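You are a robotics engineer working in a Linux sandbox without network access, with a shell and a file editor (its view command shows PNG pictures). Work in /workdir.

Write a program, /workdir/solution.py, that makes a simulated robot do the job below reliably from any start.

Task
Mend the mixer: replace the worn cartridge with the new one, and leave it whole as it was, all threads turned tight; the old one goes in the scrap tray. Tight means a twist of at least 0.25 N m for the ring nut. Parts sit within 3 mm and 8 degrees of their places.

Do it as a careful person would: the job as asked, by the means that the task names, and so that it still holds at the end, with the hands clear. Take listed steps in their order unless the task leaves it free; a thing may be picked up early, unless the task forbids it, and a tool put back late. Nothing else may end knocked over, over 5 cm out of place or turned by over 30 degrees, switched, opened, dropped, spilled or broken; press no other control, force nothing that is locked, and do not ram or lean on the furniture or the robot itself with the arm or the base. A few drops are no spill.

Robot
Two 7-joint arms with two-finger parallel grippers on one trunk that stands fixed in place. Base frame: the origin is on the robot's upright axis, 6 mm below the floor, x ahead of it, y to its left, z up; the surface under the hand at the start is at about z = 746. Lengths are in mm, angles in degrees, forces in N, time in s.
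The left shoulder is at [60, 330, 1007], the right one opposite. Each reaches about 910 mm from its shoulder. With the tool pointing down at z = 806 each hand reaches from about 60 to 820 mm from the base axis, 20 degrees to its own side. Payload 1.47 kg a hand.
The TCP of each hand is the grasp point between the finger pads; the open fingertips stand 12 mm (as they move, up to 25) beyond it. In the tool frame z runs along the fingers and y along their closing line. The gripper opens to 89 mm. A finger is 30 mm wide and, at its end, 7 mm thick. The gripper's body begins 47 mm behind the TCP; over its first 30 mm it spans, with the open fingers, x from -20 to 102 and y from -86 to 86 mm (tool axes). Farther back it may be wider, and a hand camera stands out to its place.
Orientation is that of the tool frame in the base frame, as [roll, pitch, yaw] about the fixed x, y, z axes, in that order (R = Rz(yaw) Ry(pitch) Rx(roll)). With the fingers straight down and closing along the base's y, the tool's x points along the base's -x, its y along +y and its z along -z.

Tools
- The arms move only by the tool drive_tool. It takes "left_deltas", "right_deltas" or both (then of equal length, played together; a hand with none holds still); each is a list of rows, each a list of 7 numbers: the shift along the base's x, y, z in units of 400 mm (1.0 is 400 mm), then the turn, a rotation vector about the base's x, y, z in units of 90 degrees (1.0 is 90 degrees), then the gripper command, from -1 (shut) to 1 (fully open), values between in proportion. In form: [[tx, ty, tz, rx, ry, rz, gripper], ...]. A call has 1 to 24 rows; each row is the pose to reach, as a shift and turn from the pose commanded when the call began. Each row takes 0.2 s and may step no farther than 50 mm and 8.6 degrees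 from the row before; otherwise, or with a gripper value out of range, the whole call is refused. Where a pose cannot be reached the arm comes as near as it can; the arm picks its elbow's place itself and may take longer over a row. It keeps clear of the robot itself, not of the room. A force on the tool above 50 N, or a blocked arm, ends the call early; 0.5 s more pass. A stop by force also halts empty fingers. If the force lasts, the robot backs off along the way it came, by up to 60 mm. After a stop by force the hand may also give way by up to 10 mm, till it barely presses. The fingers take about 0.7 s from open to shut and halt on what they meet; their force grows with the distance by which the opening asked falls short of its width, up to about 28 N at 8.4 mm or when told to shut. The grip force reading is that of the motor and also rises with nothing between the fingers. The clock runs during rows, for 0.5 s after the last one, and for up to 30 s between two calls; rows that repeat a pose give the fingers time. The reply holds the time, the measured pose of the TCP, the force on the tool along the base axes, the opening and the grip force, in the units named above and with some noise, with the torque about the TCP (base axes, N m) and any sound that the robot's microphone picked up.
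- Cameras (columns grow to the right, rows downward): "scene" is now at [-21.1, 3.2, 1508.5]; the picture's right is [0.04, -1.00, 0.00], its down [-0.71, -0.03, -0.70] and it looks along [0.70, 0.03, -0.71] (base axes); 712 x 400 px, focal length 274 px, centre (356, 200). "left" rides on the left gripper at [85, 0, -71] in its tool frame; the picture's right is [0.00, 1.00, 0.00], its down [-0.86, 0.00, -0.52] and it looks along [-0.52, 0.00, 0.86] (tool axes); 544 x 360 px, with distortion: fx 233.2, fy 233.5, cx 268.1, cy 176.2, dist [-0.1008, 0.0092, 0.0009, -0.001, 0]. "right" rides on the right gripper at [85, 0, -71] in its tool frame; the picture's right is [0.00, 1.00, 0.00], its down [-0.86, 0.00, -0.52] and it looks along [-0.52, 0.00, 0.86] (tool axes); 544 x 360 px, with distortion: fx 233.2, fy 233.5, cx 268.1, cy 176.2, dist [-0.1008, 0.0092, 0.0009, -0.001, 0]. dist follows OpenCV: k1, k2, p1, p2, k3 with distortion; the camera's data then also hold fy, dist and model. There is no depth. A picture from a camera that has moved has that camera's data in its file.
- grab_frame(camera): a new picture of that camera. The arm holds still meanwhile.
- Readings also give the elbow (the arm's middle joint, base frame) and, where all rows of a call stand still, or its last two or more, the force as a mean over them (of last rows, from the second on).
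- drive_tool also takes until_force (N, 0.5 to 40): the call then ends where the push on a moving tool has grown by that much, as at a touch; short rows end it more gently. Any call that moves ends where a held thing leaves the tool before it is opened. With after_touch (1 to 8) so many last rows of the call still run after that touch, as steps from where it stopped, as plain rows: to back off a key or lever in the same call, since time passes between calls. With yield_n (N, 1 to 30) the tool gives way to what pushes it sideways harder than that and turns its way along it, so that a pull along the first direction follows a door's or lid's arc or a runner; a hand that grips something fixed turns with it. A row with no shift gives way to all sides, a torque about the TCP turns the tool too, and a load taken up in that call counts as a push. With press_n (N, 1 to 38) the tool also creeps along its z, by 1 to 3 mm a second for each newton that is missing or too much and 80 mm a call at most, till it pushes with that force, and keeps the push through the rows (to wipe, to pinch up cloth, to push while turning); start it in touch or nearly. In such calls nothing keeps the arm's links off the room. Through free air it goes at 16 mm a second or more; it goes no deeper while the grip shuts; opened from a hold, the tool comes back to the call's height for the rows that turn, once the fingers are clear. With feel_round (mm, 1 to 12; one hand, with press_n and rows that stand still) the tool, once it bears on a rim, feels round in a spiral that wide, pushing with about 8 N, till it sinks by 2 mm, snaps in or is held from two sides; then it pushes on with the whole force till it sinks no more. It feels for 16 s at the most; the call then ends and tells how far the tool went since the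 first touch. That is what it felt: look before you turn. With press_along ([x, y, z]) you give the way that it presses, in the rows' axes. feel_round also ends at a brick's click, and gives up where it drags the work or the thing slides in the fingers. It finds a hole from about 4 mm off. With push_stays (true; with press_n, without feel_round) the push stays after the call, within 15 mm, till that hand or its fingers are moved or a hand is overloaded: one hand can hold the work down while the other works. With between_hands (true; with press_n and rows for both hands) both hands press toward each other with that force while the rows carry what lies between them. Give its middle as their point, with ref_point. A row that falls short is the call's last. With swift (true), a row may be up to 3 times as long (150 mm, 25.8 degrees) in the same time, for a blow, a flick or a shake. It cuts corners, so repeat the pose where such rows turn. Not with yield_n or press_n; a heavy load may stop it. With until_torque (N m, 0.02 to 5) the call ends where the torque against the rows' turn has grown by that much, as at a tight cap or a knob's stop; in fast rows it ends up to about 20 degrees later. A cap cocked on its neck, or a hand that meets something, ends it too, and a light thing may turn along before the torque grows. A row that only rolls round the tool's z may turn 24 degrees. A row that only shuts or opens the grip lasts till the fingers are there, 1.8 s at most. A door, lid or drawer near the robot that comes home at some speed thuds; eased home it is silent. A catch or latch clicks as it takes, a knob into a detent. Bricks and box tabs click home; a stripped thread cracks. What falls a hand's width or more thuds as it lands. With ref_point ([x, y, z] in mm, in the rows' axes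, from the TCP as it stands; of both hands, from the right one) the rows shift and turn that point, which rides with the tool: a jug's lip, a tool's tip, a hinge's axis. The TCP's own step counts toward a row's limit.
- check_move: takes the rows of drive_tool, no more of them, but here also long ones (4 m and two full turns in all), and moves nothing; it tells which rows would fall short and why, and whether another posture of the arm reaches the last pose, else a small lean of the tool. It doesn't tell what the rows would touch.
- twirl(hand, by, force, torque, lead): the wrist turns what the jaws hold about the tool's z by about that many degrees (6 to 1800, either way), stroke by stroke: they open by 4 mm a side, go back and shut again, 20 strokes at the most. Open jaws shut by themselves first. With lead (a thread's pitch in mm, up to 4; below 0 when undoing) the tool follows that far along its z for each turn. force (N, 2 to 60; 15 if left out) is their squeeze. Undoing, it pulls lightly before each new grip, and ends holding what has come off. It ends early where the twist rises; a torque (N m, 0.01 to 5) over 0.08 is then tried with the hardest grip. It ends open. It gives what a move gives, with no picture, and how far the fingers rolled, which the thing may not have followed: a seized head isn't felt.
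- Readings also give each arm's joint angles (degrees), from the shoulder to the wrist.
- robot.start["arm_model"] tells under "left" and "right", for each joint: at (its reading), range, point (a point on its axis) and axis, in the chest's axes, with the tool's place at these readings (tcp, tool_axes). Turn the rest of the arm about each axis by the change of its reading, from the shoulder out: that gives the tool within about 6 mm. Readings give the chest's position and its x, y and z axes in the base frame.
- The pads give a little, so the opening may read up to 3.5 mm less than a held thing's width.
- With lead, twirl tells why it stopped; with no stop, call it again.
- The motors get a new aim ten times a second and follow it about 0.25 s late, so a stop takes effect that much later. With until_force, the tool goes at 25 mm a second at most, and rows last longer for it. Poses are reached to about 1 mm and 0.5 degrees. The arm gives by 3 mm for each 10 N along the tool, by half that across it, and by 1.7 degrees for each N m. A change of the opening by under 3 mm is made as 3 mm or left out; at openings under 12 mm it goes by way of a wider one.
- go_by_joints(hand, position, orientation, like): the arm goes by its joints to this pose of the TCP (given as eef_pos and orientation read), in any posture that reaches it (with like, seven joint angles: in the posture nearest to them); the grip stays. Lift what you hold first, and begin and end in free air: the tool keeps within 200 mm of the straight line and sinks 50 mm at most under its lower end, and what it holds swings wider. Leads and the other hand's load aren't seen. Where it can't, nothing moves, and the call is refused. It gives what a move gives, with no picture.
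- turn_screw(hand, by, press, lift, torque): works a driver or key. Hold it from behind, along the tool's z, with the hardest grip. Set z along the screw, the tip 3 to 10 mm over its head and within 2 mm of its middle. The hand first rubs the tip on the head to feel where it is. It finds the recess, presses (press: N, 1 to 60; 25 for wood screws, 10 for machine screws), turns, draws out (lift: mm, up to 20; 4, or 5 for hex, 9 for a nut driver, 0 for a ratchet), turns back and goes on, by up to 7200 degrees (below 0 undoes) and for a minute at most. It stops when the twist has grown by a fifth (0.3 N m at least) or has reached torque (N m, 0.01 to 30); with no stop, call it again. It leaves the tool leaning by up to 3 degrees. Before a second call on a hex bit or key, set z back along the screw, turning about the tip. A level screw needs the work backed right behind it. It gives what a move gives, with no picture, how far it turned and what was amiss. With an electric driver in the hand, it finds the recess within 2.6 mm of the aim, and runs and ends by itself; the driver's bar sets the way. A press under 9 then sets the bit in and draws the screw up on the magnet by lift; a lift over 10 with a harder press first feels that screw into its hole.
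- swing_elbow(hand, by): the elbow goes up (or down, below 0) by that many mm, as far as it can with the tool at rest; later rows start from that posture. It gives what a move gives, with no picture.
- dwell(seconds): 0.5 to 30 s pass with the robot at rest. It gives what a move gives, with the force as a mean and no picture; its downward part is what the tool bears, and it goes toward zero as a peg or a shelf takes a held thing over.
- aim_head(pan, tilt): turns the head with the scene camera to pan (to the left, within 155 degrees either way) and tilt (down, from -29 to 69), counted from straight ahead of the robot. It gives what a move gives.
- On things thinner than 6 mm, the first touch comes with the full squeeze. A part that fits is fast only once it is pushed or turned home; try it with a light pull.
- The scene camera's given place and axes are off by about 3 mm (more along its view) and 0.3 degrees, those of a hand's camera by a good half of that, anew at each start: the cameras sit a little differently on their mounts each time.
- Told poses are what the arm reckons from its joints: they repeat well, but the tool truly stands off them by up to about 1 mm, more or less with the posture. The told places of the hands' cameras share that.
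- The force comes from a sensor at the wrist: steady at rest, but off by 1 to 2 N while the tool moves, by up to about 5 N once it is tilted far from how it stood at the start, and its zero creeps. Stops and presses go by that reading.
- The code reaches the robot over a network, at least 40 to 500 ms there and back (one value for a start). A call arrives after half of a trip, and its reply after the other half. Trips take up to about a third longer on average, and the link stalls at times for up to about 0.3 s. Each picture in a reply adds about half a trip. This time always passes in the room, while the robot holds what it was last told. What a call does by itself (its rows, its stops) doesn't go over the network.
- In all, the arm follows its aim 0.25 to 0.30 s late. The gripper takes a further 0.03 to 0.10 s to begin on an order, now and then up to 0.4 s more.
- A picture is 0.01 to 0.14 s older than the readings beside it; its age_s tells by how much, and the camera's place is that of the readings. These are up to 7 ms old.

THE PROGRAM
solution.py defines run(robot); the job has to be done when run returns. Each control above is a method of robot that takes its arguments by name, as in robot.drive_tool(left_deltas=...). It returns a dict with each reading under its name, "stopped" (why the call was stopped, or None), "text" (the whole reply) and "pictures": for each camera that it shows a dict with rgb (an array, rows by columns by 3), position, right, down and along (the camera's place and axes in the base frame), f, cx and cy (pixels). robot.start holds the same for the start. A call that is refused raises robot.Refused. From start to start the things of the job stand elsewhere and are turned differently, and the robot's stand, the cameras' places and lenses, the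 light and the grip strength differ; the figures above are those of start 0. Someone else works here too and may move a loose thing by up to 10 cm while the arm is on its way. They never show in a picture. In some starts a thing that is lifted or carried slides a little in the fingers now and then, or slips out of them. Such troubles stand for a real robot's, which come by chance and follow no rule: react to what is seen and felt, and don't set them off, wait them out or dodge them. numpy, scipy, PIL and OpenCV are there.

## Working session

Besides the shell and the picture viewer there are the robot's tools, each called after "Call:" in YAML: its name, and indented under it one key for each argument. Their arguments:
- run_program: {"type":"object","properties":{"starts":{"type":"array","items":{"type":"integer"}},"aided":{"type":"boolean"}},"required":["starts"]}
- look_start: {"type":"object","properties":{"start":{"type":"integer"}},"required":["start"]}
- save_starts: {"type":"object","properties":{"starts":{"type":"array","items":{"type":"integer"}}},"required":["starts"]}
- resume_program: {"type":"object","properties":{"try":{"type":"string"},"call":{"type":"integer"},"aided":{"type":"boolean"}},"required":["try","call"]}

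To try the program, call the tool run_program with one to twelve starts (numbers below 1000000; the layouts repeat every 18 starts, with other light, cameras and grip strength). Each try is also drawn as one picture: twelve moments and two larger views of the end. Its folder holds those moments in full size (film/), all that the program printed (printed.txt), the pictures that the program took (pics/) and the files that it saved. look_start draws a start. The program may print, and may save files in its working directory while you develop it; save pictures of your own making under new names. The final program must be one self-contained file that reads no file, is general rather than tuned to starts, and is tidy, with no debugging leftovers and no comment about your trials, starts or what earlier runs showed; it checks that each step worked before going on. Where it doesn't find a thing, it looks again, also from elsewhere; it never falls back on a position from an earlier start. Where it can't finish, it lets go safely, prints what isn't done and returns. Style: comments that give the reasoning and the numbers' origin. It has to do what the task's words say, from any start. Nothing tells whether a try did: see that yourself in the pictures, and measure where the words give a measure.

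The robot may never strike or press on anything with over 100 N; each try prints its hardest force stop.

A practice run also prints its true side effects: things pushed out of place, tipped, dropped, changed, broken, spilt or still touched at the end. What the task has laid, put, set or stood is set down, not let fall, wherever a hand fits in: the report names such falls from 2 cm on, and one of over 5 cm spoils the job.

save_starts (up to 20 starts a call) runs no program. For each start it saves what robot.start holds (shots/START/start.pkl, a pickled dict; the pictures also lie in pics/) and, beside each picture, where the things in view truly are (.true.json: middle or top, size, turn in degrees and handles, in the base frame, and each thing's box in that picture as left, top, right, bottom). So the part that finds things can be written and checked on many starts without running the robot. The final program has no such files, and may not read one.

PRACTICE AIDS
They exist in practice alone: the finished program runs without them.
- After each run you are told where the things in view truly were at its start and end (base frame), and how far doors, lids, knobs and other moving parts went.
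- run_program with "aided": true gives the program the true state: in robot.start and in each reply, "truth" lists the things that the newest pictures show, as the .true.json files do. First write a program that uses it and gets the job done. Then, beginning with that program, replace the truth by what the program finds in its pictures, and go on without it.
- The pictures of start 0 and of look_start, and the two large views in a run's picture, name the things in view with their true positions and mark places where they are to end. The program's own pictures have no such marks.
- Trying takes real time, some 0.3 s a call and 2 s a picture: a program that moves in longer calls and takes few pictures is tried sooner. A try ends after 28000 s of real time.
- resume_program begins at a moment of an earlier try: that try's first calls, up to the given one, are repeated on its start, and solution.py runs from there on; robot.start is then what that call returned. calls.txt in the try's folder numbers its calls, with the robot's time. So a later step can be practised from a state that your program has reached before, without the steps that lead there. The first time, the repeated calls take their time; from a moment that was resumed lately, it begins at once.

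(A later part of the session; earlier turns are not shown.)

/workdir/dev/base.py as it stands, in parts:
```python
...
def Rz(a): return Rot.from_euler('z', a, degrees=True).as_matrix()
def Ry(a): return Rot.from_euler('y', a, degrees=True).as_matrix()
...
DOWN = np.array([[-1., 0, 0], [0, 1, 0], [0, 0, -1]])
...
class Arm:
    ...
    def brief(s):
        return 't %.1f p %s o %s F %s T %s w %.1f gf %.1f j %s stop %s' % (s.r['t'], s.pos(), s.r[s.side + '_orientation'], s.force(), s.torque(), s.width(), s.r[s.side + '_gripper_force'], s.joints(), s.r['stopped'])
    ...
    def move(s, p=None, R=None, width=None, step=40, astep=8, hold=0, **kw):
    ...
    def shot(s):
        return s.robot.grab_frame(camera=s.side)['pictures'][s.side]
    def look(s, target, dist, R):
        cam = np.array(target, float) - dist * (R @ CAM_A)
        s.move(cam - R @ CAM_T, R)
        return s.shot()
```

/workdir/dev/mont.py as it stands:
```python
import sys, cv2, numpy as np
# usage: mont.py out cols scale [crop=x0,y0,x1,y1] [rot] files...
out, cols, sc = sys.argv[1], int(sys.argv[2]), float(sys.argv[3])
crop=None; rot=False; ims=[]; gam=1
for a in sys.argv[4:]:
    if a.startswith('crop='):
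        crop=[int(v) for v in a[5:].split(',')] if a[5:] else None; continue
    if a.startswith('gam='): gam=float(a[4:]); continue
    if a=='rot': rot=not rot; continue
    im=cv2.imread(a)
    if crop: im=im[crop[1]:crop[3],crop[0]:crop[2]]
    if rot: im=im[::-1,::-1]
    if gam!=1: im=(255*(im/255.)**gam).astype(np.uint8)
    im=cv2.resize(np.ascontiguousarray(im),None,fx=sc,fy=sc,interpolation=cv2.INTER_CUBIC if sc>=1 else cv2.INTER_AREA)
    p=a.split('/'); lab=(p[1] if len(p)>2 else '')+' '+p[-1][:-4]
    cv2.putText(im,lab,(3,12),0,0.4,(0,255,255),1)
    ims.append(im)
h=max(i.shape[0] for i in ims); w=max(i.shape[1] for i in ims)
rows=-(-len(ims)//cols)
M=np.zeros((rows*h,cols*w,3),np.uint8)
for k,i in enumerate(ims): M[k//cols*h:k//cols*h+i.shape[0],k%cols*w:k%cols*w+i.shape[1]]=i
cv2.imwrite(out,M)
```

View /tmp/a.png

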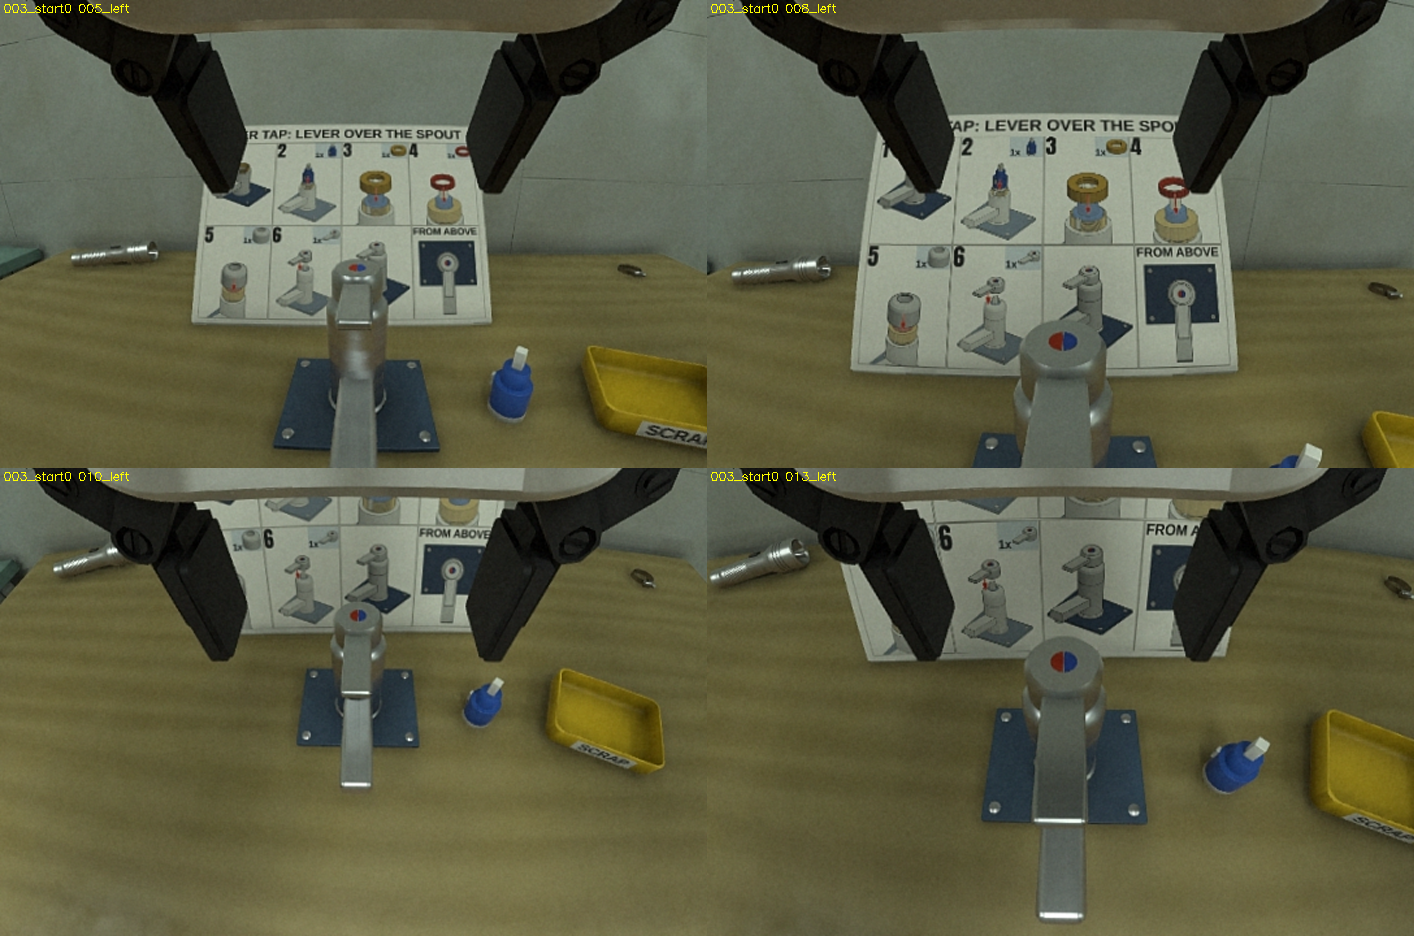

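```bash
cd /workdir; cat > dev/geo.py <<'EOF'
import json, cv2, numpy as np
def load(path):
    path=path[:-4] if path.endswith('.png') else path
    d=json.load(open(path+'.json'))
    d={k:(np.array(v,float) if isinstance(v,list) else v) for k,v in d.items()}
    d['rgb']=cv2.imread(path+'.png')[...,::-1].copy()
    return d
def KD(p):
    return np.array([[p['f'],0,p['cx']],[0,p.get('fy',p['f']),p['cy']],[0,0,1.]]), np.array(p.get('dist',np.zeros(5)),float)
def ray(p,uv):
    K,D=KD(p); uv=np.array(uv,float).reshape(-1,1,2)
    n=cv2.undistortPointsIter(uv,K,D,None,None,(3,30,1e-9)).reshape(-1,2)
    return n[:,:1]*p['right']+n[:,1:]*p['down']+p['along']
def onz(p,uv,z):
    r=ray(p,uv); return p['position']+r*((z-p['position'][2])/r[:,2:])
def proj(p,X):
    K,D=KD(p); X=np.array(X,float).reshape(-1,3)-p['position']
    c=np.stack([X@p['right'],X@p['down'],X@p['along']],1)
    return cv2.projectPoints(c,np.zeros(3),np.zeros(3),K,D)[0].reshape(-1,2)
def tri(obs):
    A=np.zeros((3,3));b=np.zeros(3)
    for p,uv in obs:
        r=ray(p,uv)[0]; r/=np.linalg.norm(r); M=np.eye(3)-np.outer(r,r); A+=M; b+=M@p['position']
    return np.linalg.solve(A,b)
EOF
python3 -c "
import sys; sys.path.insert(0,'dev')
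from geo import *
P='runs/003_start0/pics/'
a=load(P+'005_left'); b=load(P+'008_left')
def un(x,y,ox=0,oy=0): return (543-(x-ox)/1.3,359-(y-oy)/1.3)
print(onz(b,un(851,370,707),746),onz(b,un(1237,372,707),746))
print(tri([(a,un(343,150)),(b,un(1047,147,707))]))
print(tri([(a,un(209,236)),(b,un(873,257,707))]))
print(tri([(a,un(331,133)),(b,un(1025,125,707))]))
"
```

```text
[[819.41905844 333.59537182 746.        ]] [[821.3900806  -65.78646774 746.        ]]
[1036.89534274  135.76323286  953.99987182]
[875.86256854 316.10015963 850.08295868]
[837.60418747 140.5247183  980.28497128]
```

```bash
cd /workdir; cat > dev/e1.py <<'EOF'
def run(robot):
    L = Arm(robot, 'left')
    R = Ry(-40) @ DOWN
    L.move([600, 250, 1000], R)
    for y in (270, 180, 90, 0):
        L.look([880, y, 925], 165, R); print(L.brief())
    L.move([700, 111, 1000], R)
    R = Ry(-5) @ DOWN
    for y in (270, 180, 0):
        L.move([790, y, 960], R); L.shot(); print(L.brief())
    L.move([600, -25, 960], DOWN)
    L.move([680, -25, 845], DOWN); L.shot(); print(L.brief())
    L.move([680, -25, 960], DOWN)
    L.move([680, 111, 960], Rz(90) @ DOWN)
    L.move([680, 60, 900], Rz(90) @ DOWN)
    L.shot(); print(L.brief())
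EOF
cat dev/base.py dev/e1.py > solution.py
```

```text
(no output)
```

Call:
run_program:
  starts: [0]
  aided: true

```text
start 0: the program ran to its end; ended at 29 s after 23 calls; force stops 0; side effects: none; picture: runs/004_start0/film.png
truly, at the start (base frame, mm): new cartridge middle [689.0, -25.0, 781.0], turned 138.0 degrees; dome cover middle [703.0, 111.0, 842.0], turned -91.0 degrees; tap lever middle [673.0, 111.0, 874.0], turned -91.0 degrees; scrap top [674.0, -177.0, 749.0], turned -114.0 degrees
truly, at the end (base frame, mm): new cartridge middle [689.0, -25.0, 781.0], turned 138.0 degrees; dome cover middle [703.0, 111.0, 842.0], turned -91.0 degrees; tap lever middle [673.0, 111.0, 874.0], turned -91.0 degrees; scrap top [674.0, -177.0, 749.0], turned -114.0 degrees; leaflet middle [911.0, 134.0, 871.0], turned -89.0 degrees
t 4.2 p [834.1 270.3 979.5] o [179.9, 40.0, 179.9] F [-0.2  0.1  0.5] T [-0.03  0.01 -0.02] w 88.9 gf 0.1 j [10.1, 37.7, -7.1, 79.7, 0.9, 23.0, -174.7] stop None
t 6.5 p [834.7 181.2 979. ] o [179.9, 40.1, 179.9] F [0.  0.3 0.2] T [-0.04  0.02 -0.04] w 88.9 gf 0.0 j [15.6, 40.8, -5.3, 74.0, -10.7, 26.4, -159.4] stop None
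t 8.1 p [834.1  90.1 978.9] o [179.9, 40.1, 179.9] F [-0.1 -0.1  0.2] T [ 0.01 -0.01  0.  ] w 88.9 gf 0.0 j [23.6, 47.6, -7.4, 62.2, -13.9, 33.3, -150.5] stop None
t 9.7 p [8.347e+02 8.000e-01 9.788e+02] o [179.8, 40.0, 179.9] F [0.1 0.2 0.2] T [-0.01  0.02 -0.03] w 88.9 gf 0.1 j [28.8, 65.0, -7.6, 30.8, -14.1, 49.1, -146.4] stop None
t 14.2 p [782.8 259.7 962. ] o [-179.9, 7.3, 179.9] F [ 0.  -0.1  0.1] T [0.02 0.   0.01] w 88.9 gf 0.0 j [6.4, 60.5, -2.5, 27.1, 1.7, 85.1, -174.9] stop None
t 16.1 p [781.3 240.8 962. ] o [-180.0, 7.4, 179.9] F [0.4 0.4 0.1] T [-0.05  0.06 -0.02] w 88.9 gf 0.1 j [7.9, 60.8, -2.2, 26.7, 1.1, 85.3, -173.2] stop None
t 18.1 p [780.1 227.8 961.7] o [-180.0, 7.4, 179.9] F [0.3 0.  0.2] T [-0.01  0.04  0.  ] w 88.9 gf 0.1 j [8.9, 61.7, -2.2, 25.0, 0.9, 86.0, -172.1] stop None
t 22.6 p [669.8 202.7 847.9] o [179.8, 2.5, 179.9] F [0.  0.1 0.2] T [-0.03  0.    0.  ] w 88.9 gf 0.0 j [13.3, 34.5, -1.6, 89.5, 0.3, 53.6, -168.3] stop None
t 29.0 p [670.  288.1 901.9] o [-179.9, 2.5, -90.2] F [0.3 0.4 0.5] T [-0.06  0.04  0.01] w 88.9 gf 0.0 j [17.3, 31.7, -16.3, 85.7, 6.7, 63.9, -89.8] stop None
```

```bash
cd /workdir; P=runs/004_start0/pics; ls $P/*left.png; F=$(ls $P/*left.png | sed -n 2,5p); python3 dev/mont.py /tmp/a.png 2 1.5 gam=0.8 rot $F
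```

```text
runs/004_start0/pics/000_left.png
runs/004_start0/pics/003_left.png
runs/004_start0/pics/006_left.png
runs/004_start0/pics/008_left.png
runs/004_start0/pics/010_left.png
runs/004_start0/pics/014_left.png
runs/004_start0/pics/016_left.png
runs/004_start0/pics/019_left.png
runs/004_start0/pics/022_left.png
runs/004_start0/pics/027_left.png
```

View /tmp/a.png

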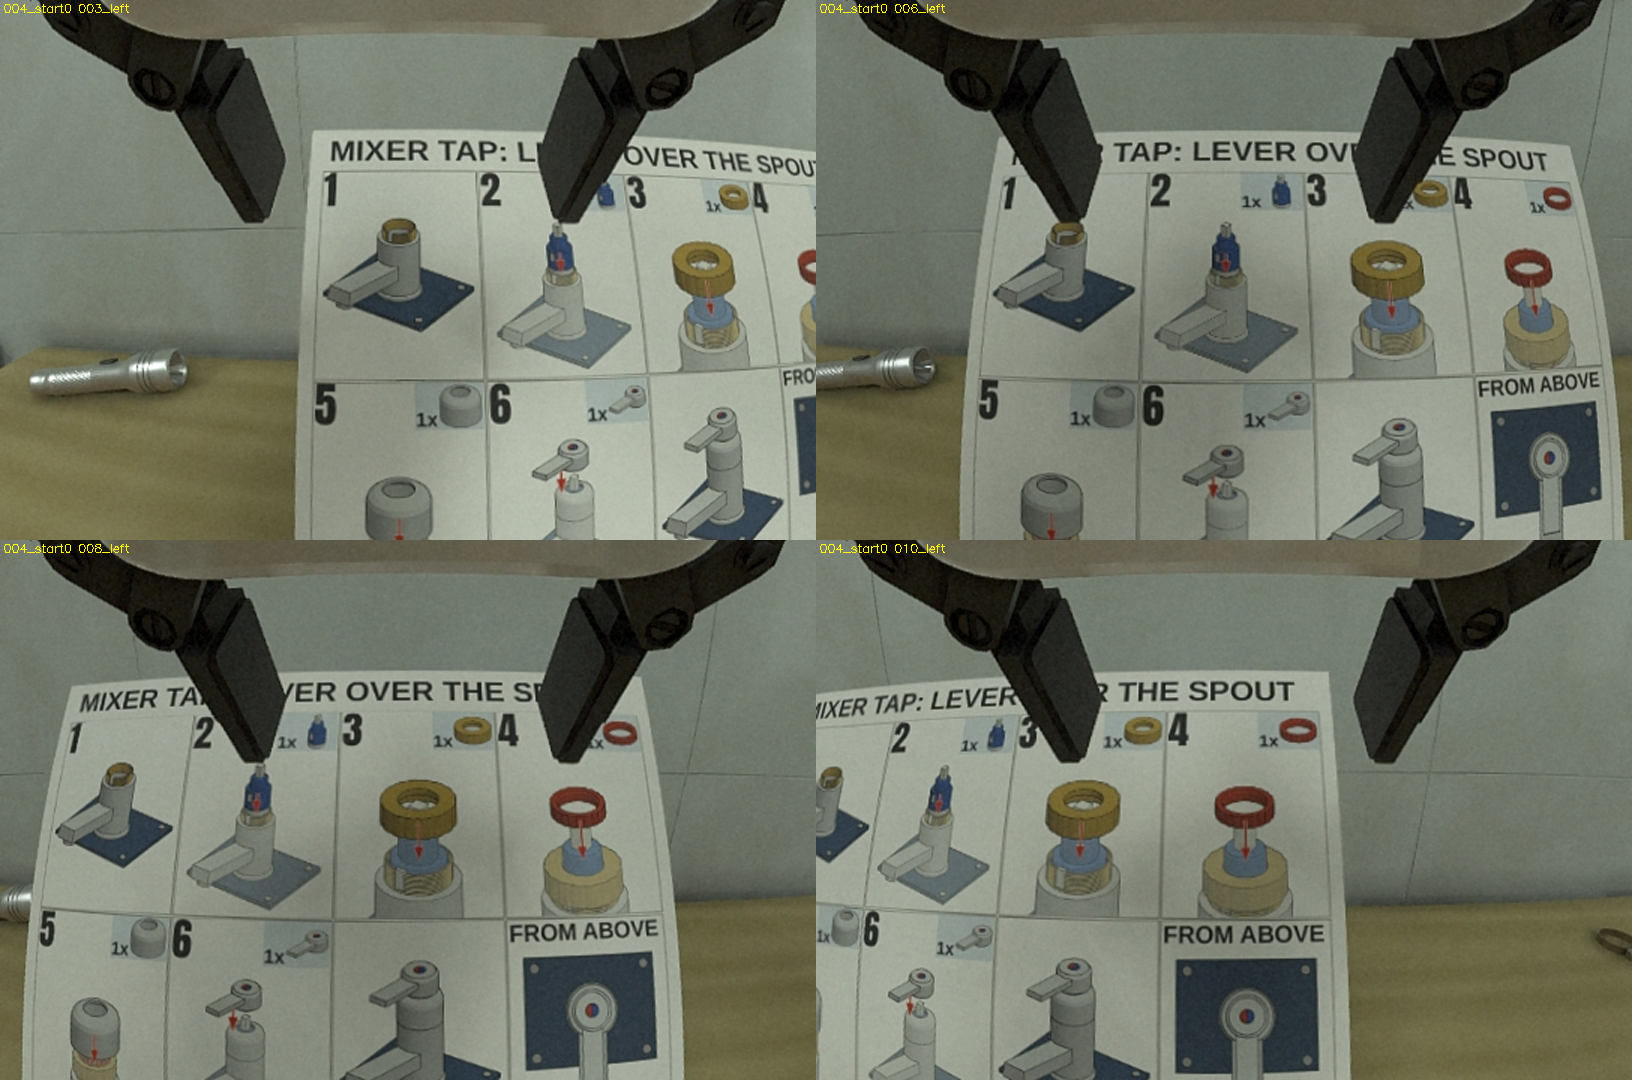

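```bash
cd /workdir
cat > dev/base.py <<'EOF'
import math
import numpy as np
import cv2
from scipy.spatial.transform import Rotation as Rot
np.set_printoptions(suppress=True, precision=2, linewidth=200)
def Rz(a): return Rot.from_euler('z', a, degrees=True).as_matrix()
def Ry(a): return Rot.from_euler('y', a, degrees=True).as_matrix()
def Rx(a): return Rot.from_euler('x', a, degrees=True).as_matrix()
DOWN = np.array([[-1., 0, 0], [0, 1, 0], [0, 0, -1]])
CAM_T = np.array([85., 0, -71])
CAM_A = np.array([-0.5165, 0, 0.8563])

class Arm:
    def __init__(s, robot, side, grip=1):
        s.robot, s.side = robot, side
        s.r = robot.start
        s.grip = grip
    def pos(s): return np.array(s.r[s.side + '_eef_pos'], float)
    def rot(s): return Rot.from_euler('xyz', s.r[s.side + '_orientation'], degrees=True).as_matrix()
    def force(s): return np.array(s.r[s.side + '_wrist_force'], float)
    def torque(s): return np.array(s.r[s.side + '_wrist_torque'], float)
    def width(s): return s.r[s.side + '_grip_width']
    def joints(s): return s.r[s.side + '_joint angles']
    def log(s, tag=''):
        extra = [l for l in s.r['text'].split('\n') if not l.startswith(('left_', 'right_', 'chest', 'head', 't:', 'left joints', 'right joints'))]
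        print(tag, 't %.1f p %s o %s F %s T %s w %.1f gf %.1f j7 %s' % (s.r['t'], s.pos(), s.r[s.side + '_orientation'], s.force(), s.torque(), s.width(), s.r[s.side + '_gripper_force'], s.joints()[6]), ' | '.join(extra))
    def truth(s, *names):
        for t in s.r.get('truth', []):
            if not names or any(n in t['name'] for n in names): print('   ', {k: v for k, v in t.items() if k != 'box'})
    def rel(s, d=(0, 0, 0), rv=(0, 0, 0), width=None, step=40, astep=8, hold=0, **kw):
        d, rv = np.array(d, float), np.array(rv, float)
        if width is not None: s.grip = float(np.clip(width / 89 * 2 - 1, -1, 1))
        n = max(1, math.ceil(np.linalg.norm(d) / step), math.ceil(np.linalg.norm(rv) / astep))
        while n > 0:
            m = min(n, 24 - hold)
            rows = [list(d * (i + 1) / n / 400) + list(rv * (i + 1) / n / 90) + [s.grip] for i in range(m)]
            if m == n: rows += [rows[-1]] * hold
            s.r = s.robot.drive_tool(**{s.side + '_deltas': [[float(v) for v in r] for r in rows]}, **kw)
            if s.r['stopped']: break
            d, rv, n = d * (n - m) / n, rv * (n - m) / n, n - m
        return s.r
    def move(s, p=None, R=None, fine=0, **kw):
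        for k in range(1 + fine):
            d = np.zeros(3) if p is None else np.array(p, float) - s.pos()
            rv = np.zeros(3) if R is None else Rot.from_matrix(R @ s.rot().T).as_rotvec(degrees=True)
            if k and np.linalg.norm(d) < 0.25 and np.linalg.norm(rv) < 0.15: break
            s.rel(d, rv, **kw)
        return s.r
    def shot(s):
        s.r = s.robot.grab_frame(camera=s.side)
        return s.r['pictures'][s.side]
    def look(s, target, dist, R):
        cam = np.array(target, float) - dist * (R @ CAM_A)
        s.move(cam - R @ CAM_T, R)
        return s.shot()
EOF
cat > dev/e1.py <<'EOF'
def run(robot):
    L = Arm(robot, 'left')
    M = np.array([703., 111.])
    R = Rz(-1) @ DOWN
    L.move([*M, 925], R, fine=2); L.log('above')
    L.shot()
    L.move([*M, 878], R, fine=2, step=10); L.log('at')
    L.shot()
    L.rel(width=0); L.log('shut')
    L.shot()
    for k in range(8):
        L.rel([0, 0, 2.5], step=2); L.log('pull')
    L.rel([0, 0, 25], step=5); L.log('pull')
    L.shot(); L.truth()
    L.move([600, 280, 920], R); L.log()
    L.move([600, 280, 775], R); L.log()
    L.rel([0, 0, -20], step=2, until_force=3); L.log('touch')
    L.shot(); L.truth('lever')
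    L.rel(width=70); L.log()
    L.shot(); L.truth('lever')
    L.move([600, 280, 920], R); L.log()
    L.move([*M, 910], R, fine=2); L.shot(); L.truth()
    L.move([*M, 848], R, fine=2, step=10); L.log('at dome')
    L.shot()
    L.rel(width=0); L.log('shut')
    for k in range(6):
        L.rel([0, 0, 2.5], step=2); L.log('pull')
    L.shot(); L.truth()
EOF
cat dev/base.py dev/e1.py > solution.py
```

```text
(no output)
```

Call:
run_program:
  starts: [0]
  aided: true

```text
start 0: the program crashed; ended at 6 s after 4 calls; force stops 0; side effects: none; picture: runs/005_start0/film.png
truly, at the start (base frame, mm): new cartridge middle [689.0, -25.0, 781.0], turned 138.0 degrees; dome cover middle [703.0, 111.0, 842.0], turned -91.0 degrees; tap lever middle [673.0, 111.0, 874.0], turned -91.0 degrees; scrap top [674.0, -177.0, 749.0], turned -114.0 degrees
truly, at the end (base frame, mm): new cartridge middle [689.0, -25.0, 781.0], turned 138.0 degrees; dome cover middle [703.0, 111.0, 842.0], turned -91.0 degrees; tap lever middle [673.0, 111.0, 874.0], turned -91.0 degrees; scrap top [674.0, -177.0, 749.0], turned -114.0 degrees; leaflet middle [911.0, 134.0, 871.0], turned -89.0 degrees; scrap tray middle [674.0, -177.0, 759.0], turned -114.0 degrees
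above t 6.2 p [702.5 111.4 924.2] o [179.9, -0.3, 179.0] F [ 0.1 -0.2 -0.1] T [0.02 0.01 0.01] w 88.9 gf 0.2 j7 -172.8 
Traceback (most recent call last):
  File "solution.py", line 62, in run
    L.move([*M, 878], R, fine=2, step=10); L.log('at')
    ~~~~~~^^^^^^^^^^^^^^^^^^^^^^^^^^^^^^^
  File "solution.py", line 44, in move
    d = np.zeros(3) if p is None else np.array(p, float) - s.pos()
                                                           ~~~~~^^
  File "solution.py", line 18, in pos
    def pos(s): return np.array(s.r[s.side + '_eef_pos'], float)
                                ~~~^^^^^^^^^^^^^^^^^^^^^
KeyError: 'left_eef_pos'
```

```bash
cd /workdir; python3 - <<'EOF'
s=open('dev/base.py').read()
s=s.replace("""        s.r = s.robot.grab_frame(camera=s.side)
        return s.r['pictures'][s.side]""","""        r = s.robot.grab_frame(camera=s.side)
        s.r['truth'] = r.get('truth', [])
        return r['pictures'][s.side]""")
s=s.replace("""            s.rel(d, rv, **kw)
        return s.r""","""            s.rel(d, rv, **kw)
            if fine: print('     fine', k, s.pos() - p, Rot.from_matrix(s.rot() @ R.T).as_rotvec(degrees=True))
        return s.r""")
open('dev/base.py','w').write(s)
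EOF
cat dev/base.py dev/e1.py > solution.py
```

```text
(no output)
```

Call:
run_program:
  starts: [0]
  aided: true

```text
start 0: the program ran to its end; ended at 45 s after 42 calls; force stops 0; side effects: mx dome is still touched; picture: runs/006_start0/film.png
truly, at the start (base frame, mm): new cartridge middle [689.0, -25.0, 781.0], turned 138.0 degrees; dome cover middle [703.0, 111.0, 842.0], turned -91.0 degrees; tap lever middle [673.0, 111.0, 874.0], turned -91.0 degrees; scrap top [674.0, -177.0, 749.0], turned -114.0 degrees
truly, at the end (base frame, mm): new cartridge middle [689.0, -25.0, 781.0], turned 138.0 degrees; ring nut middle [703.0, 111.0, 838.0], turned -91.0 degrees; dome cover middle [703.0, 110.0, 857.0], turned -91.0 degrees; tap lever middle [573.0, 279.0, 760.0], turned -91.0 degrees; worn cartridge middle [701.0, 111.0, 840.0], turned -91.0 degrees; scrap top [674.0, -177.0, 749.0], turned -114.0 degrees; leaflet middle [911.0, 134.0, 871.0], turned -89.0 degrees; scrap tray middle [674.0, -177.0, 759.0], turned -114.0 degrees
.0, 90.0], 'yaw': -114.0}
    {'name': 'leaflet', 'centre': [911.0, 134.0, 871.0], 'size': [398.0, 182.0, 251.0], 'yaw': -89.0, 'tilt': 0, 'foot_top_z': [746.0, 997.0]}
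    {'name': 'scrap tray', 'centre': [674.0, -177.0, 759.0], 'size': [128.0, 96.0, 27.0], 'yaw': -114.0, 'tilt': 0, 'foot_top_z': [746.0, 773.0]}
     fine 0 [-0.1  0.3 -0.4] [-0.1  0.1  0.1]
     fine 1 [-0.1  0.   0.1] [-0.1  0.   0. ]
at dome t 36.1 p [702.9 111.  848.1] o [-179.9, 0.0, 179.0] F [ 0.  -0.1  0.2] T [0.   0.01 0.  ] w 70.0 gf 0.0 j7 -157.1 
shut t 38.1 p [703.  111.1 848.1] o [180.0, 0.0, 179.1] F [-1.   2.3  0.6] T [ 0.    0.02 -0.03] w 49.3 gf 27.5 j7 -157.1 
pull t 39.1 p [703.  111.1 848.1] o [180.0, 0.0, 179.1] F [ 0.4  2.3 -3. ] T [ 0.01 -0.02 -0.02] w 49.3 gf 27.9 j7 -157.0 
pull t 40.2 p [703.  111.1 848.1] o [180.0, -0.1, 179.0] F [ 2.6  1.6 -7.3] T [-0.02 -0.09 -0.02] w 49.3 gf 27.4 j7 -157.1 
pull t 41.2 p [703.  111.1 848.1] o [180.0, -0.1, 179.0] F [ 3.4  1.3 -9.9] T [-0.05 -0.16 -0.04] w 49.3 gf 27.5 j7 -157.1 
pull t 42.3 p [703.  111.1 848.1] o [180.0, -0.1, 179.0] F [  5.8   0.5 -13.8] T [-0.08 -0.24 -0.05] w 49.3 gf 27.8 j7 -157.1 
pull t 43.3 p [703.3 110.3 862.5] o [180.0, 0.0, 179.0] F [-1.5  2.3  0.4] T [0.05 0.04 0.  ] w 49.3 gf 27.2 j7 -157.1 heard: pop
pull t 44.4 p [703.2 110.2 862.8] o [180.0, 0.0, 179.1] F [-0.3  0.8 -0.4] T [0.   0.01 0.  ] w 49.3 gf 27.6 j7 -157.1 
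    {'name': 'new cartridge', 'centre': [689.0, -25.0, 781.0], 'size': [33.0, 36.0, 70.0], 'yaw': 138.0, 'tilt': 0, 'foot_top_z': [746.0, 815.0]}
    {'name': 'ring nut', 'centre': [703.0, 111.0, 838.0], 'size': [44.0, 44.0, 14.0], 'yaw': -91.0, 'tilt': 0, 'foot_top_z': [831.0, 845.0]}
    {'name': 'dome cover', 'centre': [703.0, 110.0, 857.0], 'size': [49.0, 49.0, 34.0], 'yaw': -91.0, 'tilt': 0, 'foot_top_z': [840.0, 874.0]}
    {'name': 'tap lever', 'centre': [573.0, 279.0, 760.0], 'size': [40.0, 98.0, 28.0], 'yaw': -91.0, 'tilt': 0, 'foot_top_z': [746.0, 774.0]}
    {'name': 'worn cartridge', 'centre': [701.0, 111.0, 840.0], 'size': [33.0, 36.0, 70.0], 'yaw': -91.0, 'tilt': 0, 'foot_top_z': [805.0, 875.0]}
    {'name': 'scrap', 'top': [674.0, -177.0, 749.0], 'size': [122.0, 90.0], 'yaw': -114.0}
    {'name': 'leaflet', 'centre': [911.0, 134.0, 871.0], 'size': [398.0, 182.0, 251.0], 'yaw': -89.0, 'tilt': 0, 'foot_top_z': [746.0, 997.0]}
    {'name': 'scrap tray', 'centre': [674.0, -177.0, 759.0], 'size': [128.0, 96.0, 27.0], 'yaw': -114.0, 'tilt': 0, 'foot_top_z': [746.0, 773.0]}
```

```bash
cd /workdir; grep -v "{'name" runs/006_start0/printed.txt | head -34;  P=runs/006_start0/pics; F=$(ls $P/*left.png | sed -n 2,10p); python3 dev/mont.py /tmp/a.png 3 1.5 gam=0.8 crop=120,100,420,360 rot $F
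```

```text
     fine 0 [-0.5  0.3  1.3] [0.  0.2 0. ]
     fine 1 [ 0.7 -0.5 -0.8] [ 0.09 -0.3   0.  ]
     fine 2 [-0.5  0.4 -0.8] [ 0.11  0.3  -0.  ]
above t 6.2 p [702.5 111.4 924.2] o [179.9, -0.3, 179.0] F [ 0.1 -0.2 -0.1] T [0.02 0.01 0.01] w 88.9 gf 0.2 j7 -172.8 
     fine 0 [ 0.4 -0.7  0.7] [ 0.1 -0.2  0. ]
     fine 1 [ 0.3  1.2 -0.6] [-0.41 -0.29 -0.  ]
     fine 2 [-0.1 -0.2  0. ] [0.1 0.3 0.1]
at t 9.8 p [702.9 110.8 878. ] o [179.9, -0.3, 179.1] F [ 0.  -0.1  0. ] T [0.01 0.   0.  ] w 88.9 gf 0.1 j7 -174.4 
shut t 11.2 p [703.  111.  879.5] o [179.9, -0.2, 179.1] F [-1.3  2.3  2.4] T [-0.04  0.05 -0.02] w 40.0 gf 27.8 j7 -174.4 
pull t 12.4 p [703.  111.  879.5] o [179.9, -0.2, 179.1] F [-0.3  2.5 -0.9] T [-0.02 -0.04 -0.03] w 40.0 gf 28.1 j7 -174.3 
pull t 13.5 p [703.  111.  879.5] o [179.9, -0.2, 179.1] F [ 1.2  2.4 -5.6] T [-0.05 -0.12 -0.03] w 40.0 gf 27.7 j7 -174.3 
pull t 14.5 p [703.  111.  879.5] o [179.9, -0.3, 179.1] F [ 2.4  2.1 -8.1] T [-0.06 -0.17 -0.04] w 40.0 gf 28.1 j7 -174.3 
pull t 15.6 p [703.5 110.6 889.4] o [179.9, -0.1, 179.1] F [0.  3.  0.2] T [-0.01  0.03 -0.02] w 40.0 gf 27.9 j7 -174.0 heard: pop
pull t 16.6 p [702.5 110.6 889.9] o [179.9, -0.2, 179.1] F [ 1.3  1.7 -1.9] T [-0.02  0.02  0.  ] w 40.0 gf 27.9 j7 -174.0 
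pull t 17.7 p [702.4 109.7 893.7] o [-180.0, -0.2, 179.0] F [ 0.1 -0.3 -0.7] T [0.03 0.01 0.  ] w 40.0 gf 28.0 j7 -173.9 
pull t 18.7 p [702.5 110.2 895.6] o [179.9, -0.2, 179.1] F [ 0.1  0.  -0.7] T [-0.01  0.01 -0.01] w 40.0 gf 28.4 j7 -173.8 
pull t 19.8 p [702.6 110.1 898. ] o [179.9, -0.2, 179.1] F [ 0.1  0.1 -0.6] T [-0.03  0.01 -0.01] w 40.0 gf 27.8 j7 -173.7 
pull t 21.4 p [702.6 110.8 923.3] o [179.9, -0.2, 179.1] F [ 0.2 -0.2 -0.7] T [0.01 0.02 0.01] w 40.0 gf 27.9 j7 -172.8 
 t 23.4 p [599.7 279.9 920.3] o [179.9, -0.2, 179.1] F [-0.2  0.1 -0.6] T [ 0.   -0.03  0.  ] w 40.0 gf 28.4 j7 -175.2 
 t 25.0 p [599.9 279.4 774.7] o [179.9, -0.1, 178.8] F [-0.2 -0.1 -0.6] T [ 0.01 -0.04  0.  ] w 40.0 gf 28.2 j7 -172.9 
touch t 26.6 p [600.2 278.9 769.9] o [180.0, 0.1, 178.8] F [0.  0.1 0. ] T [-0.06  0.01  0.  ] w 40.0 gf 28.1 j7 -171.1 stopped in row 4 (left hand): the force on the tool changed by as much as was asked; the commanded pose now lies on the row's line, as far along as the tool got
 t 28.0 p [600.3 280.1 769.9] o [179.9, 0.1, 178.8] F [0.  0.1 0. ] T [-0.01  0.    0.  ] w 70.0 gf 0.0 j7 -171.2 
 t 29.7 p [599.3 279.6 919. ] o [180.0, 0.0, 178.8] F [ 0.   0.1 -0.4] T [-0.01  0.    0.01] w 70.0 gf 0.1 j7 -173.3 
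     fine 0 [0.7 0.2 1.4] [0.  0.1 0.1]
     fine 1 [ 0.4 -0.6 -0.3] [-0.1  0.   0.1]
     fine 2 [-0.7  0.5 -0.2] [-0.1  0.   0. ]
     fine 0 [-0.1  0.3 -0.4] [-0.1  0.1  0.1]
     fine 1 [-0.1  0.   0.1] [-0.1  0.   0. ]
at dome t 36.1 p [702.9 111.  848.1] o [-179.9, 0.0, 179.0] F [ 0.  -0.1  0.2] T [0.   0.01 0.  ] w 70.0 gf 0.0 j7 -157.1 
shut t 38.1 p [703.  111.1 848.1] o [180.0, 0.0, 179.1] F [-1.   2.3  0.6] T [ 0.    0.02 -0.03] w 49.3 gf 27.5 j7 -157.1 
pull t 39.1 p [703.  111.1 848.1] o [180.0, 0.0, 179.1] F [ 0.4  2.3 -3. ] T [ 0.01 -0.02 -0.02] w 49.3 gf 27.9 j7 -157.0 
pull t 40.2 p [703.  111.1 848.1] o [180.0, -0.1, 179.0] F [ 2.6  1.6 -7.3] T [-0.02 -0.09 -0.02] w 49.3 gf 27.4 j7 -157.1 
pull t 41.2 p [703.  111.1 848.1] o [180.0, -0.1, 179.0] F [ 3.4  1.3 -9.9] T [-0.05 -0.16 -0.04] w 49.3 gf 27.5 j7 -157.1 
pull t 42.3 p [703.  111.1 848.1] o [180.0, -0.1, 179.0] F [  5.8   0.5 -13.8] T [-0.08 -0.24 -0.05] w 49.3 gf 27.8 j7 -157.1 
```

View /tmp/a.png

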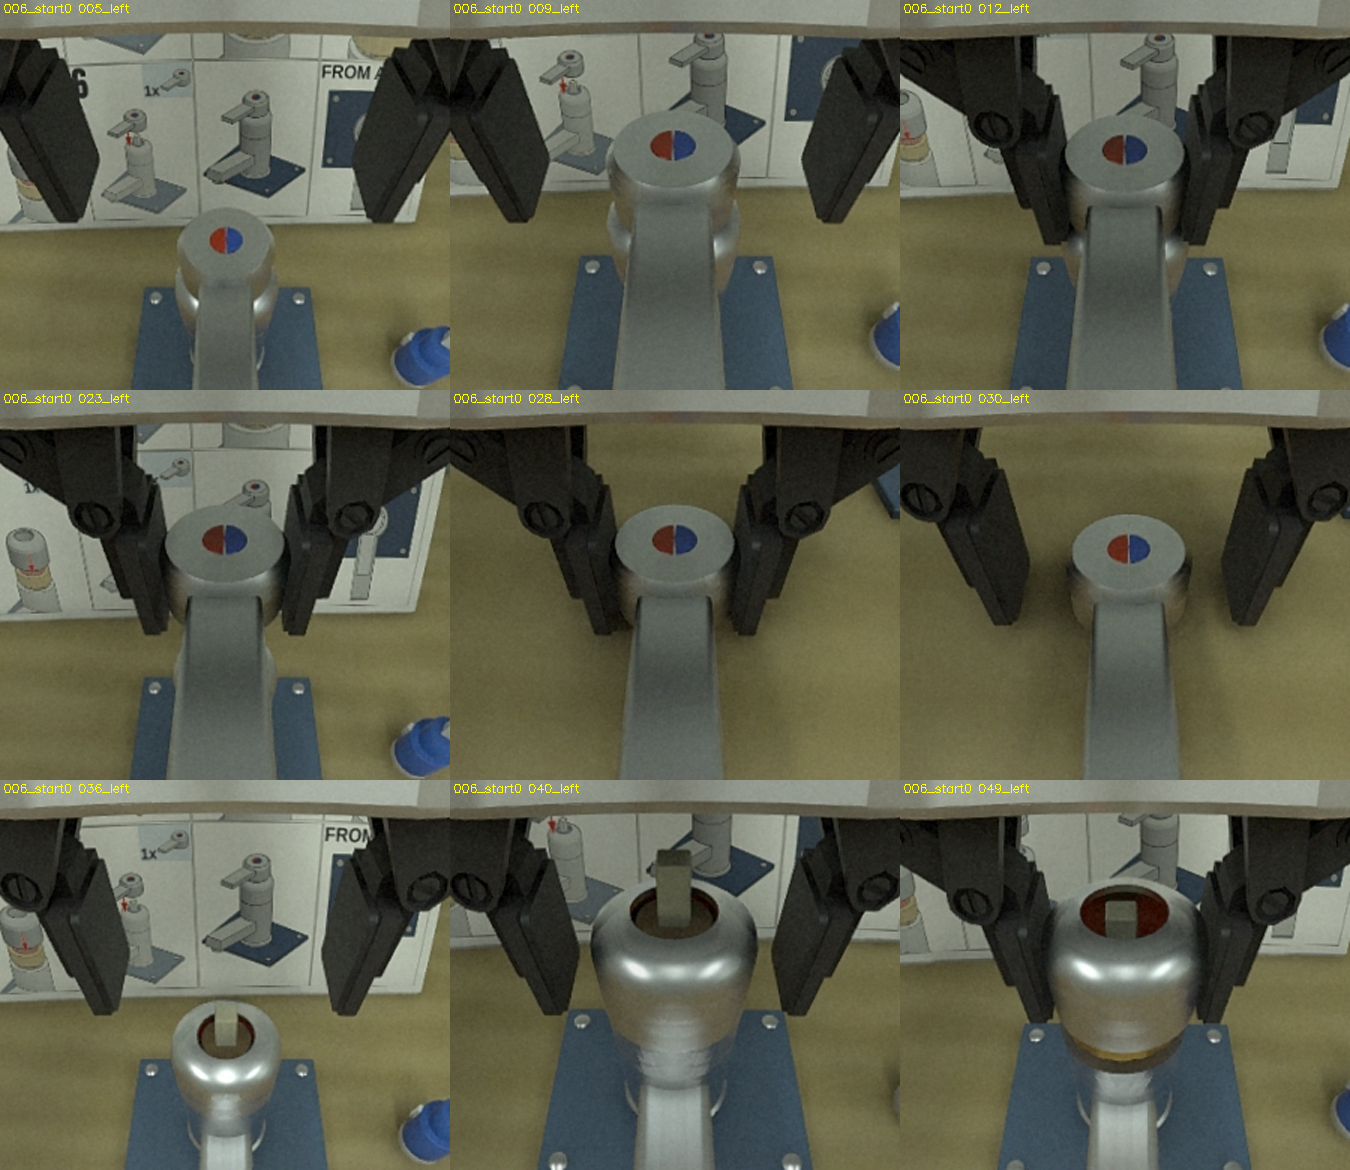

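```bash
cd /workdir; sed -i "s/^            if fine: print.*$//" dev/base.py; cat > dev/e1.py <<'EOF'
def run(robot):
    L = Arm(robot, 'left', -1)
    M = np.array([703., 111.])
    R = Rz(-1) @ DOWN
    L.rel([0, 0, 50], step=5); L.log('pull')
    L.shot()
    L.move([520, 200, 910], R)
    L.move([520, 200, 778], R)
    L.rel([0, 0, -20], step=2, until_force=3); L.log('touch')
    L.rel(width=70); L.truth('dome')
    L.move([520, 200, 910], R)
    L.move([*M, 900], R); L.shot(); L.truth('ring', 'worn', 'dome', 'limit', 'stop')
    L.move([*M, 860], R, width=89); L.shot()
    L.move([*M, 860], Rz(90) @ R); L.shot(); L.log()
    L.move([*M, 860], Rz(179) @ R); L.shot(); L.log()
    L.move([*M, 860], Rz(270) @ R); L.shot(); L.log()
    L.move([*M, 860], Rz(179) @ R)
    L.move([*M, 880], Rz(90) @ R)
    L.move([*M, 880], R)
EOF
cat dev/base.py dev/e1.py > solution.py
```

```text
(no output)
```

Call:
resume_program:
  try: "006_start0"
  call: 41
  aided: true

```text
start 0: the program ran to its end; ended at 81 s after 20 calls; force stops 0; side effects: none; picture: runs/007_start0/film.png
truly, at the start (base frame, mm): new cartridge middle [689.0, -25.0, 781.0], turned 138.0 degrees; dome cover middle [703.0, 111.0, 842.0], turned -91.0 degrees; tap lever middle [673.0, 111.0, 874.0], turned -91.0 degrees; scrap top [674.0, -177.0, 749.0], turned -114.0 degrees
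truly, at the end (base frame, mm): new cartridge middle [689.0, -25.0, 781.0], turned 138.0 degrees; hot stop ring middle [703.0, 111.0, 849.0], turned -91.0 degrees; ring nut middle [703.0, 111.0, 838.0], turned -91.0 degrees; dome cover middle [518.0, 200.0, 763.0], turned -91.0 degrees; tap lever middle [573.0, 279.0, 760.0], turned -91.0 degrees; worn cartridge middle [701.0, 111.0, 840.0], turned -91.0 degrees; scrap top [674.0, -177.0, 749.0], turned -114.0 degrees; leaflet middle [911.0, 134.0, 871.0], turned -89.0 degrees; scrap tray middle [674.0, -177.0, 759.0], turned -114.0 degrees
pull t 47.0 p [703.2 110.6 913.8] o [180.0, 0.0, 179.0] F [ 0.   0.3 -0.1] T [-0.04  0.01 -0.01] w 49.3 gf 27.5 j7 -157.6 
touch t 54.0 p [518.9 199.9 768.8] o [-179.8, -0.1, 178.6] F [0.1 0.2 0.4] T [-0.01  0.02  0.  ] w 49.3 gf 27.6 j7 -160.1 stopped in row 7 (left hand): the force on the tool changed by as much as was asked; the commanded pose now lies on the row's line, as far along as the tool got
    {'name': 'dome cover', 'centre': [518.0, 200.0, 763.0], 'size': [49.0, 49.0, 34.0], 'yaw': -91.0, 'tilt': 0, 'foot_top_z': [746.0, 780.0]}
    {'name': 'hot stop ring', 'centre': [703.0, 111.0, 849.0], 'size': [31.0, 31.0, 8.0], 'yaw': -91.0, 'tilt': 0, 'foot_top_z': [845.0, 853.0]}
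    {'name': 'ring nut', 'centre': [703.0, 111.0, 838.0], 'size': [44.0, 44.0, 14.0], 'yaw': -91.0, 'tilt': 0, 'foot_top_z': [831.0, 845.0]}
    {'name': 'dome cover', 'centre': [518.0, 200.0, 763.0], 'size': [49.0, 49.0, 34.0], 'yaw': -91.0, 'tilt': 0, 'foot_top_z': [746.0, 780.0]}
    {'name': 'worn cartridge', 'centre': [701.0, 111.0, 840.0], 'size': [33.0, 36.0, 70.0], 'yaw': -91.0, 'tilt': 0, 'foot_top_z': [805.0, 875.0]}
 t 65.2 p [703.6 109.5 858.5] o [-179.9, -0.1, -91.3] F [0.2 0.2 0.1] T [-0.03  0.03 -0.01] w 88.9 gf 0.1 j7 -73.3 
 t 68.5 p [702.3 111.  860.4] o [179.9, -0.2, -1.8] F [0.  0.1 0.4] T [-0.02 -0.01  0.  ] w 88.9 gf 0.0 j7 10.8 
 t 71.7 p [702.8 110.8 859.5] o [-180.0, 0.2, 89.3] F [ 0.  -0.1  0.2] T [ 0.    0.01 -0.01] w 88.9 gf 0.0 j7 96.1
```

```bash
cd /workdir; P=runs/007_start0/pics; ls $P/*left.png | xargs -n1 basename | tr '\n' ' '; F=$(ls $P/*left.png | tail -6); python3 dev/mont.py /tmp/a.png 3 2.5 gam=0.7 crop=170,130,370,340 rot $F
```

```text
052_left.png 061_left.png 063_left.png 066_left.png 068_left.png 071_left.png 
```

View /tmp/a.png

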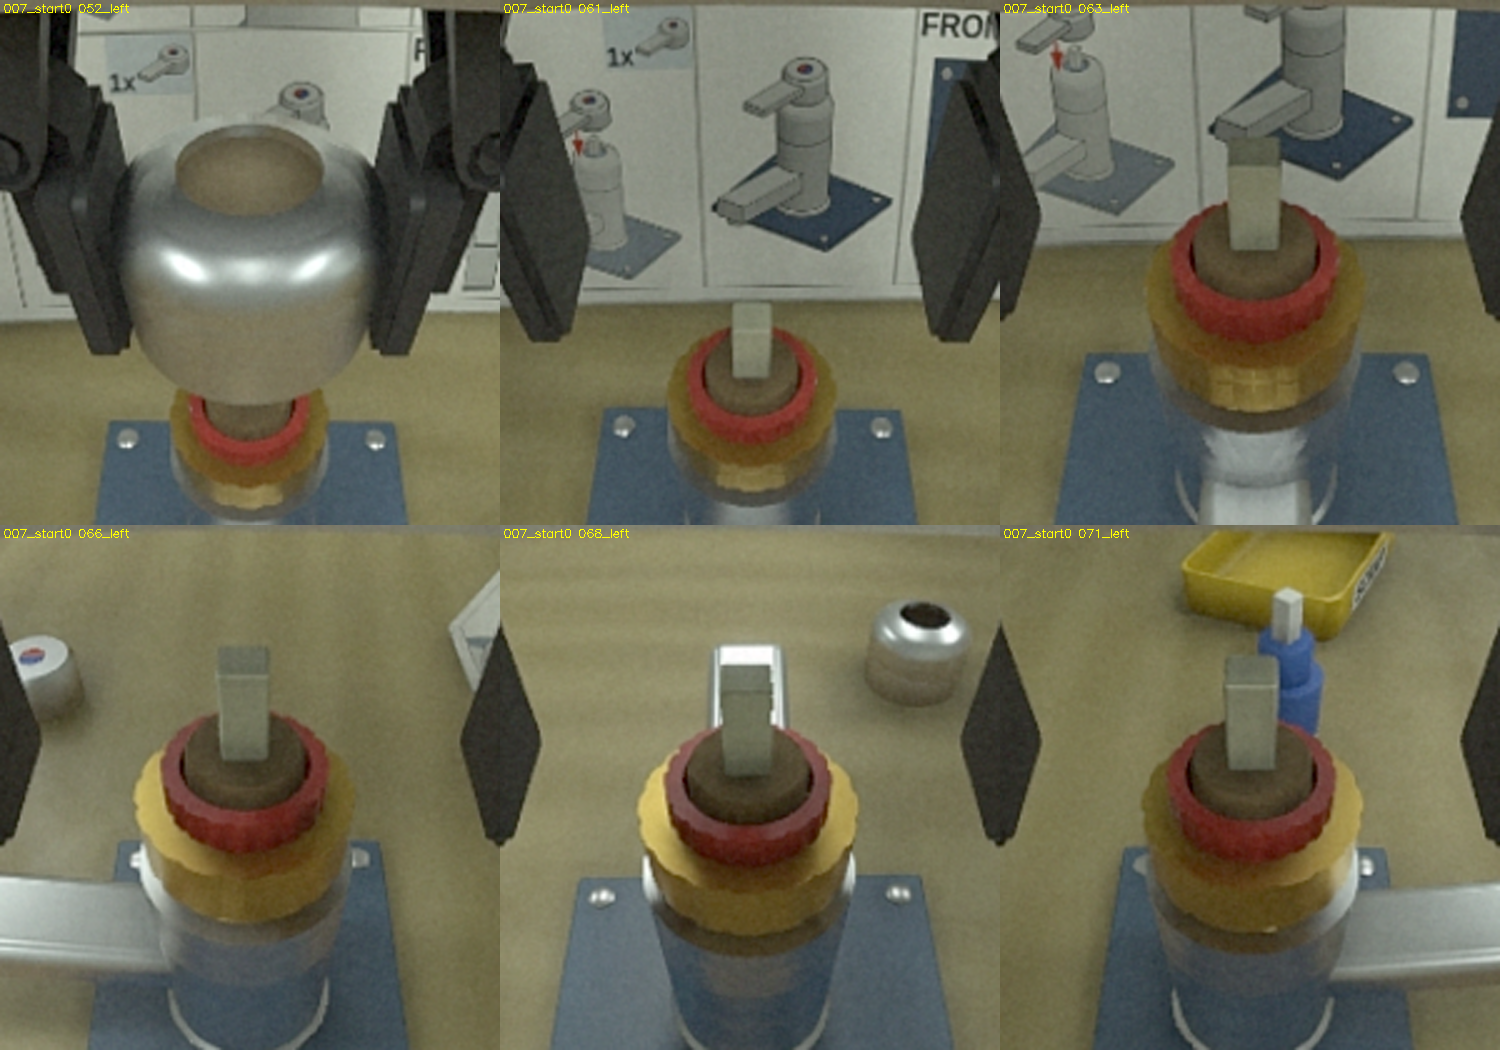

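```bash
cd /workdir; cat > dev/e1.py <<'EOF'
def run(robot):
    L = Arm(robot, 'left', 1)
    M = np.array([703., 111.])
    R = Rz(-1) @ DOWN
    L.move([*M, 920], R)
    L.move([520, 60, 900], R)
    L.move([520, 60, 780], R)
    for w in (89, 70, 55, 44, 31, 20, 0):
        L.rel(width=w)
        L.rel([0, 0, -30], step=1.5, until_force=3); L.log('tip %d' % w)
        L.rel([0, 0, 10])
    L.move([520, 60, 920], R, width=50)
    L.move([*M, 900], R)
    L.move([*M, 871], R, fine=1); L.log('at ring')
    L.rel(width=0); L.log('shut'); L.shot()
    for k in range(4):
        L.rel([0, 0, 2.5], step=2); L.log('pull')
    L.rel([0, 0, 35], step=5); L.log('pull')
    L.shot(); L.truth('ring')
    L.move([520, 120, 910], R)
    L.move([520, 120, 780], R)
    L.rel([0, 0, -20], step=2, until_force=3); L.log('touch')
    L.rel(width=50); L.shot(); L.truth('stop')
    L.move([520, 120, 910], R, width=60)
    L.move([*M, 900], R); L.shot()
    L.move([*M, 856], R, fine=1); L.log('at nut'); L.shot()
    L.r = robot.twirl(hand='left', by=-720, force=30, lead=-1.5); L.log('twirl')
    L.shot(); L.truth('nut', 'worn')
    print(L.r['text'])
EOF
cat dev/base.py dev/e1.py > solution.py; tail -3 runs/007_start0/calls.txt
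```

```text
59 75.0 s drive_tool
60 78.0 s drive_tool
61 81.1 s drive_tool
```

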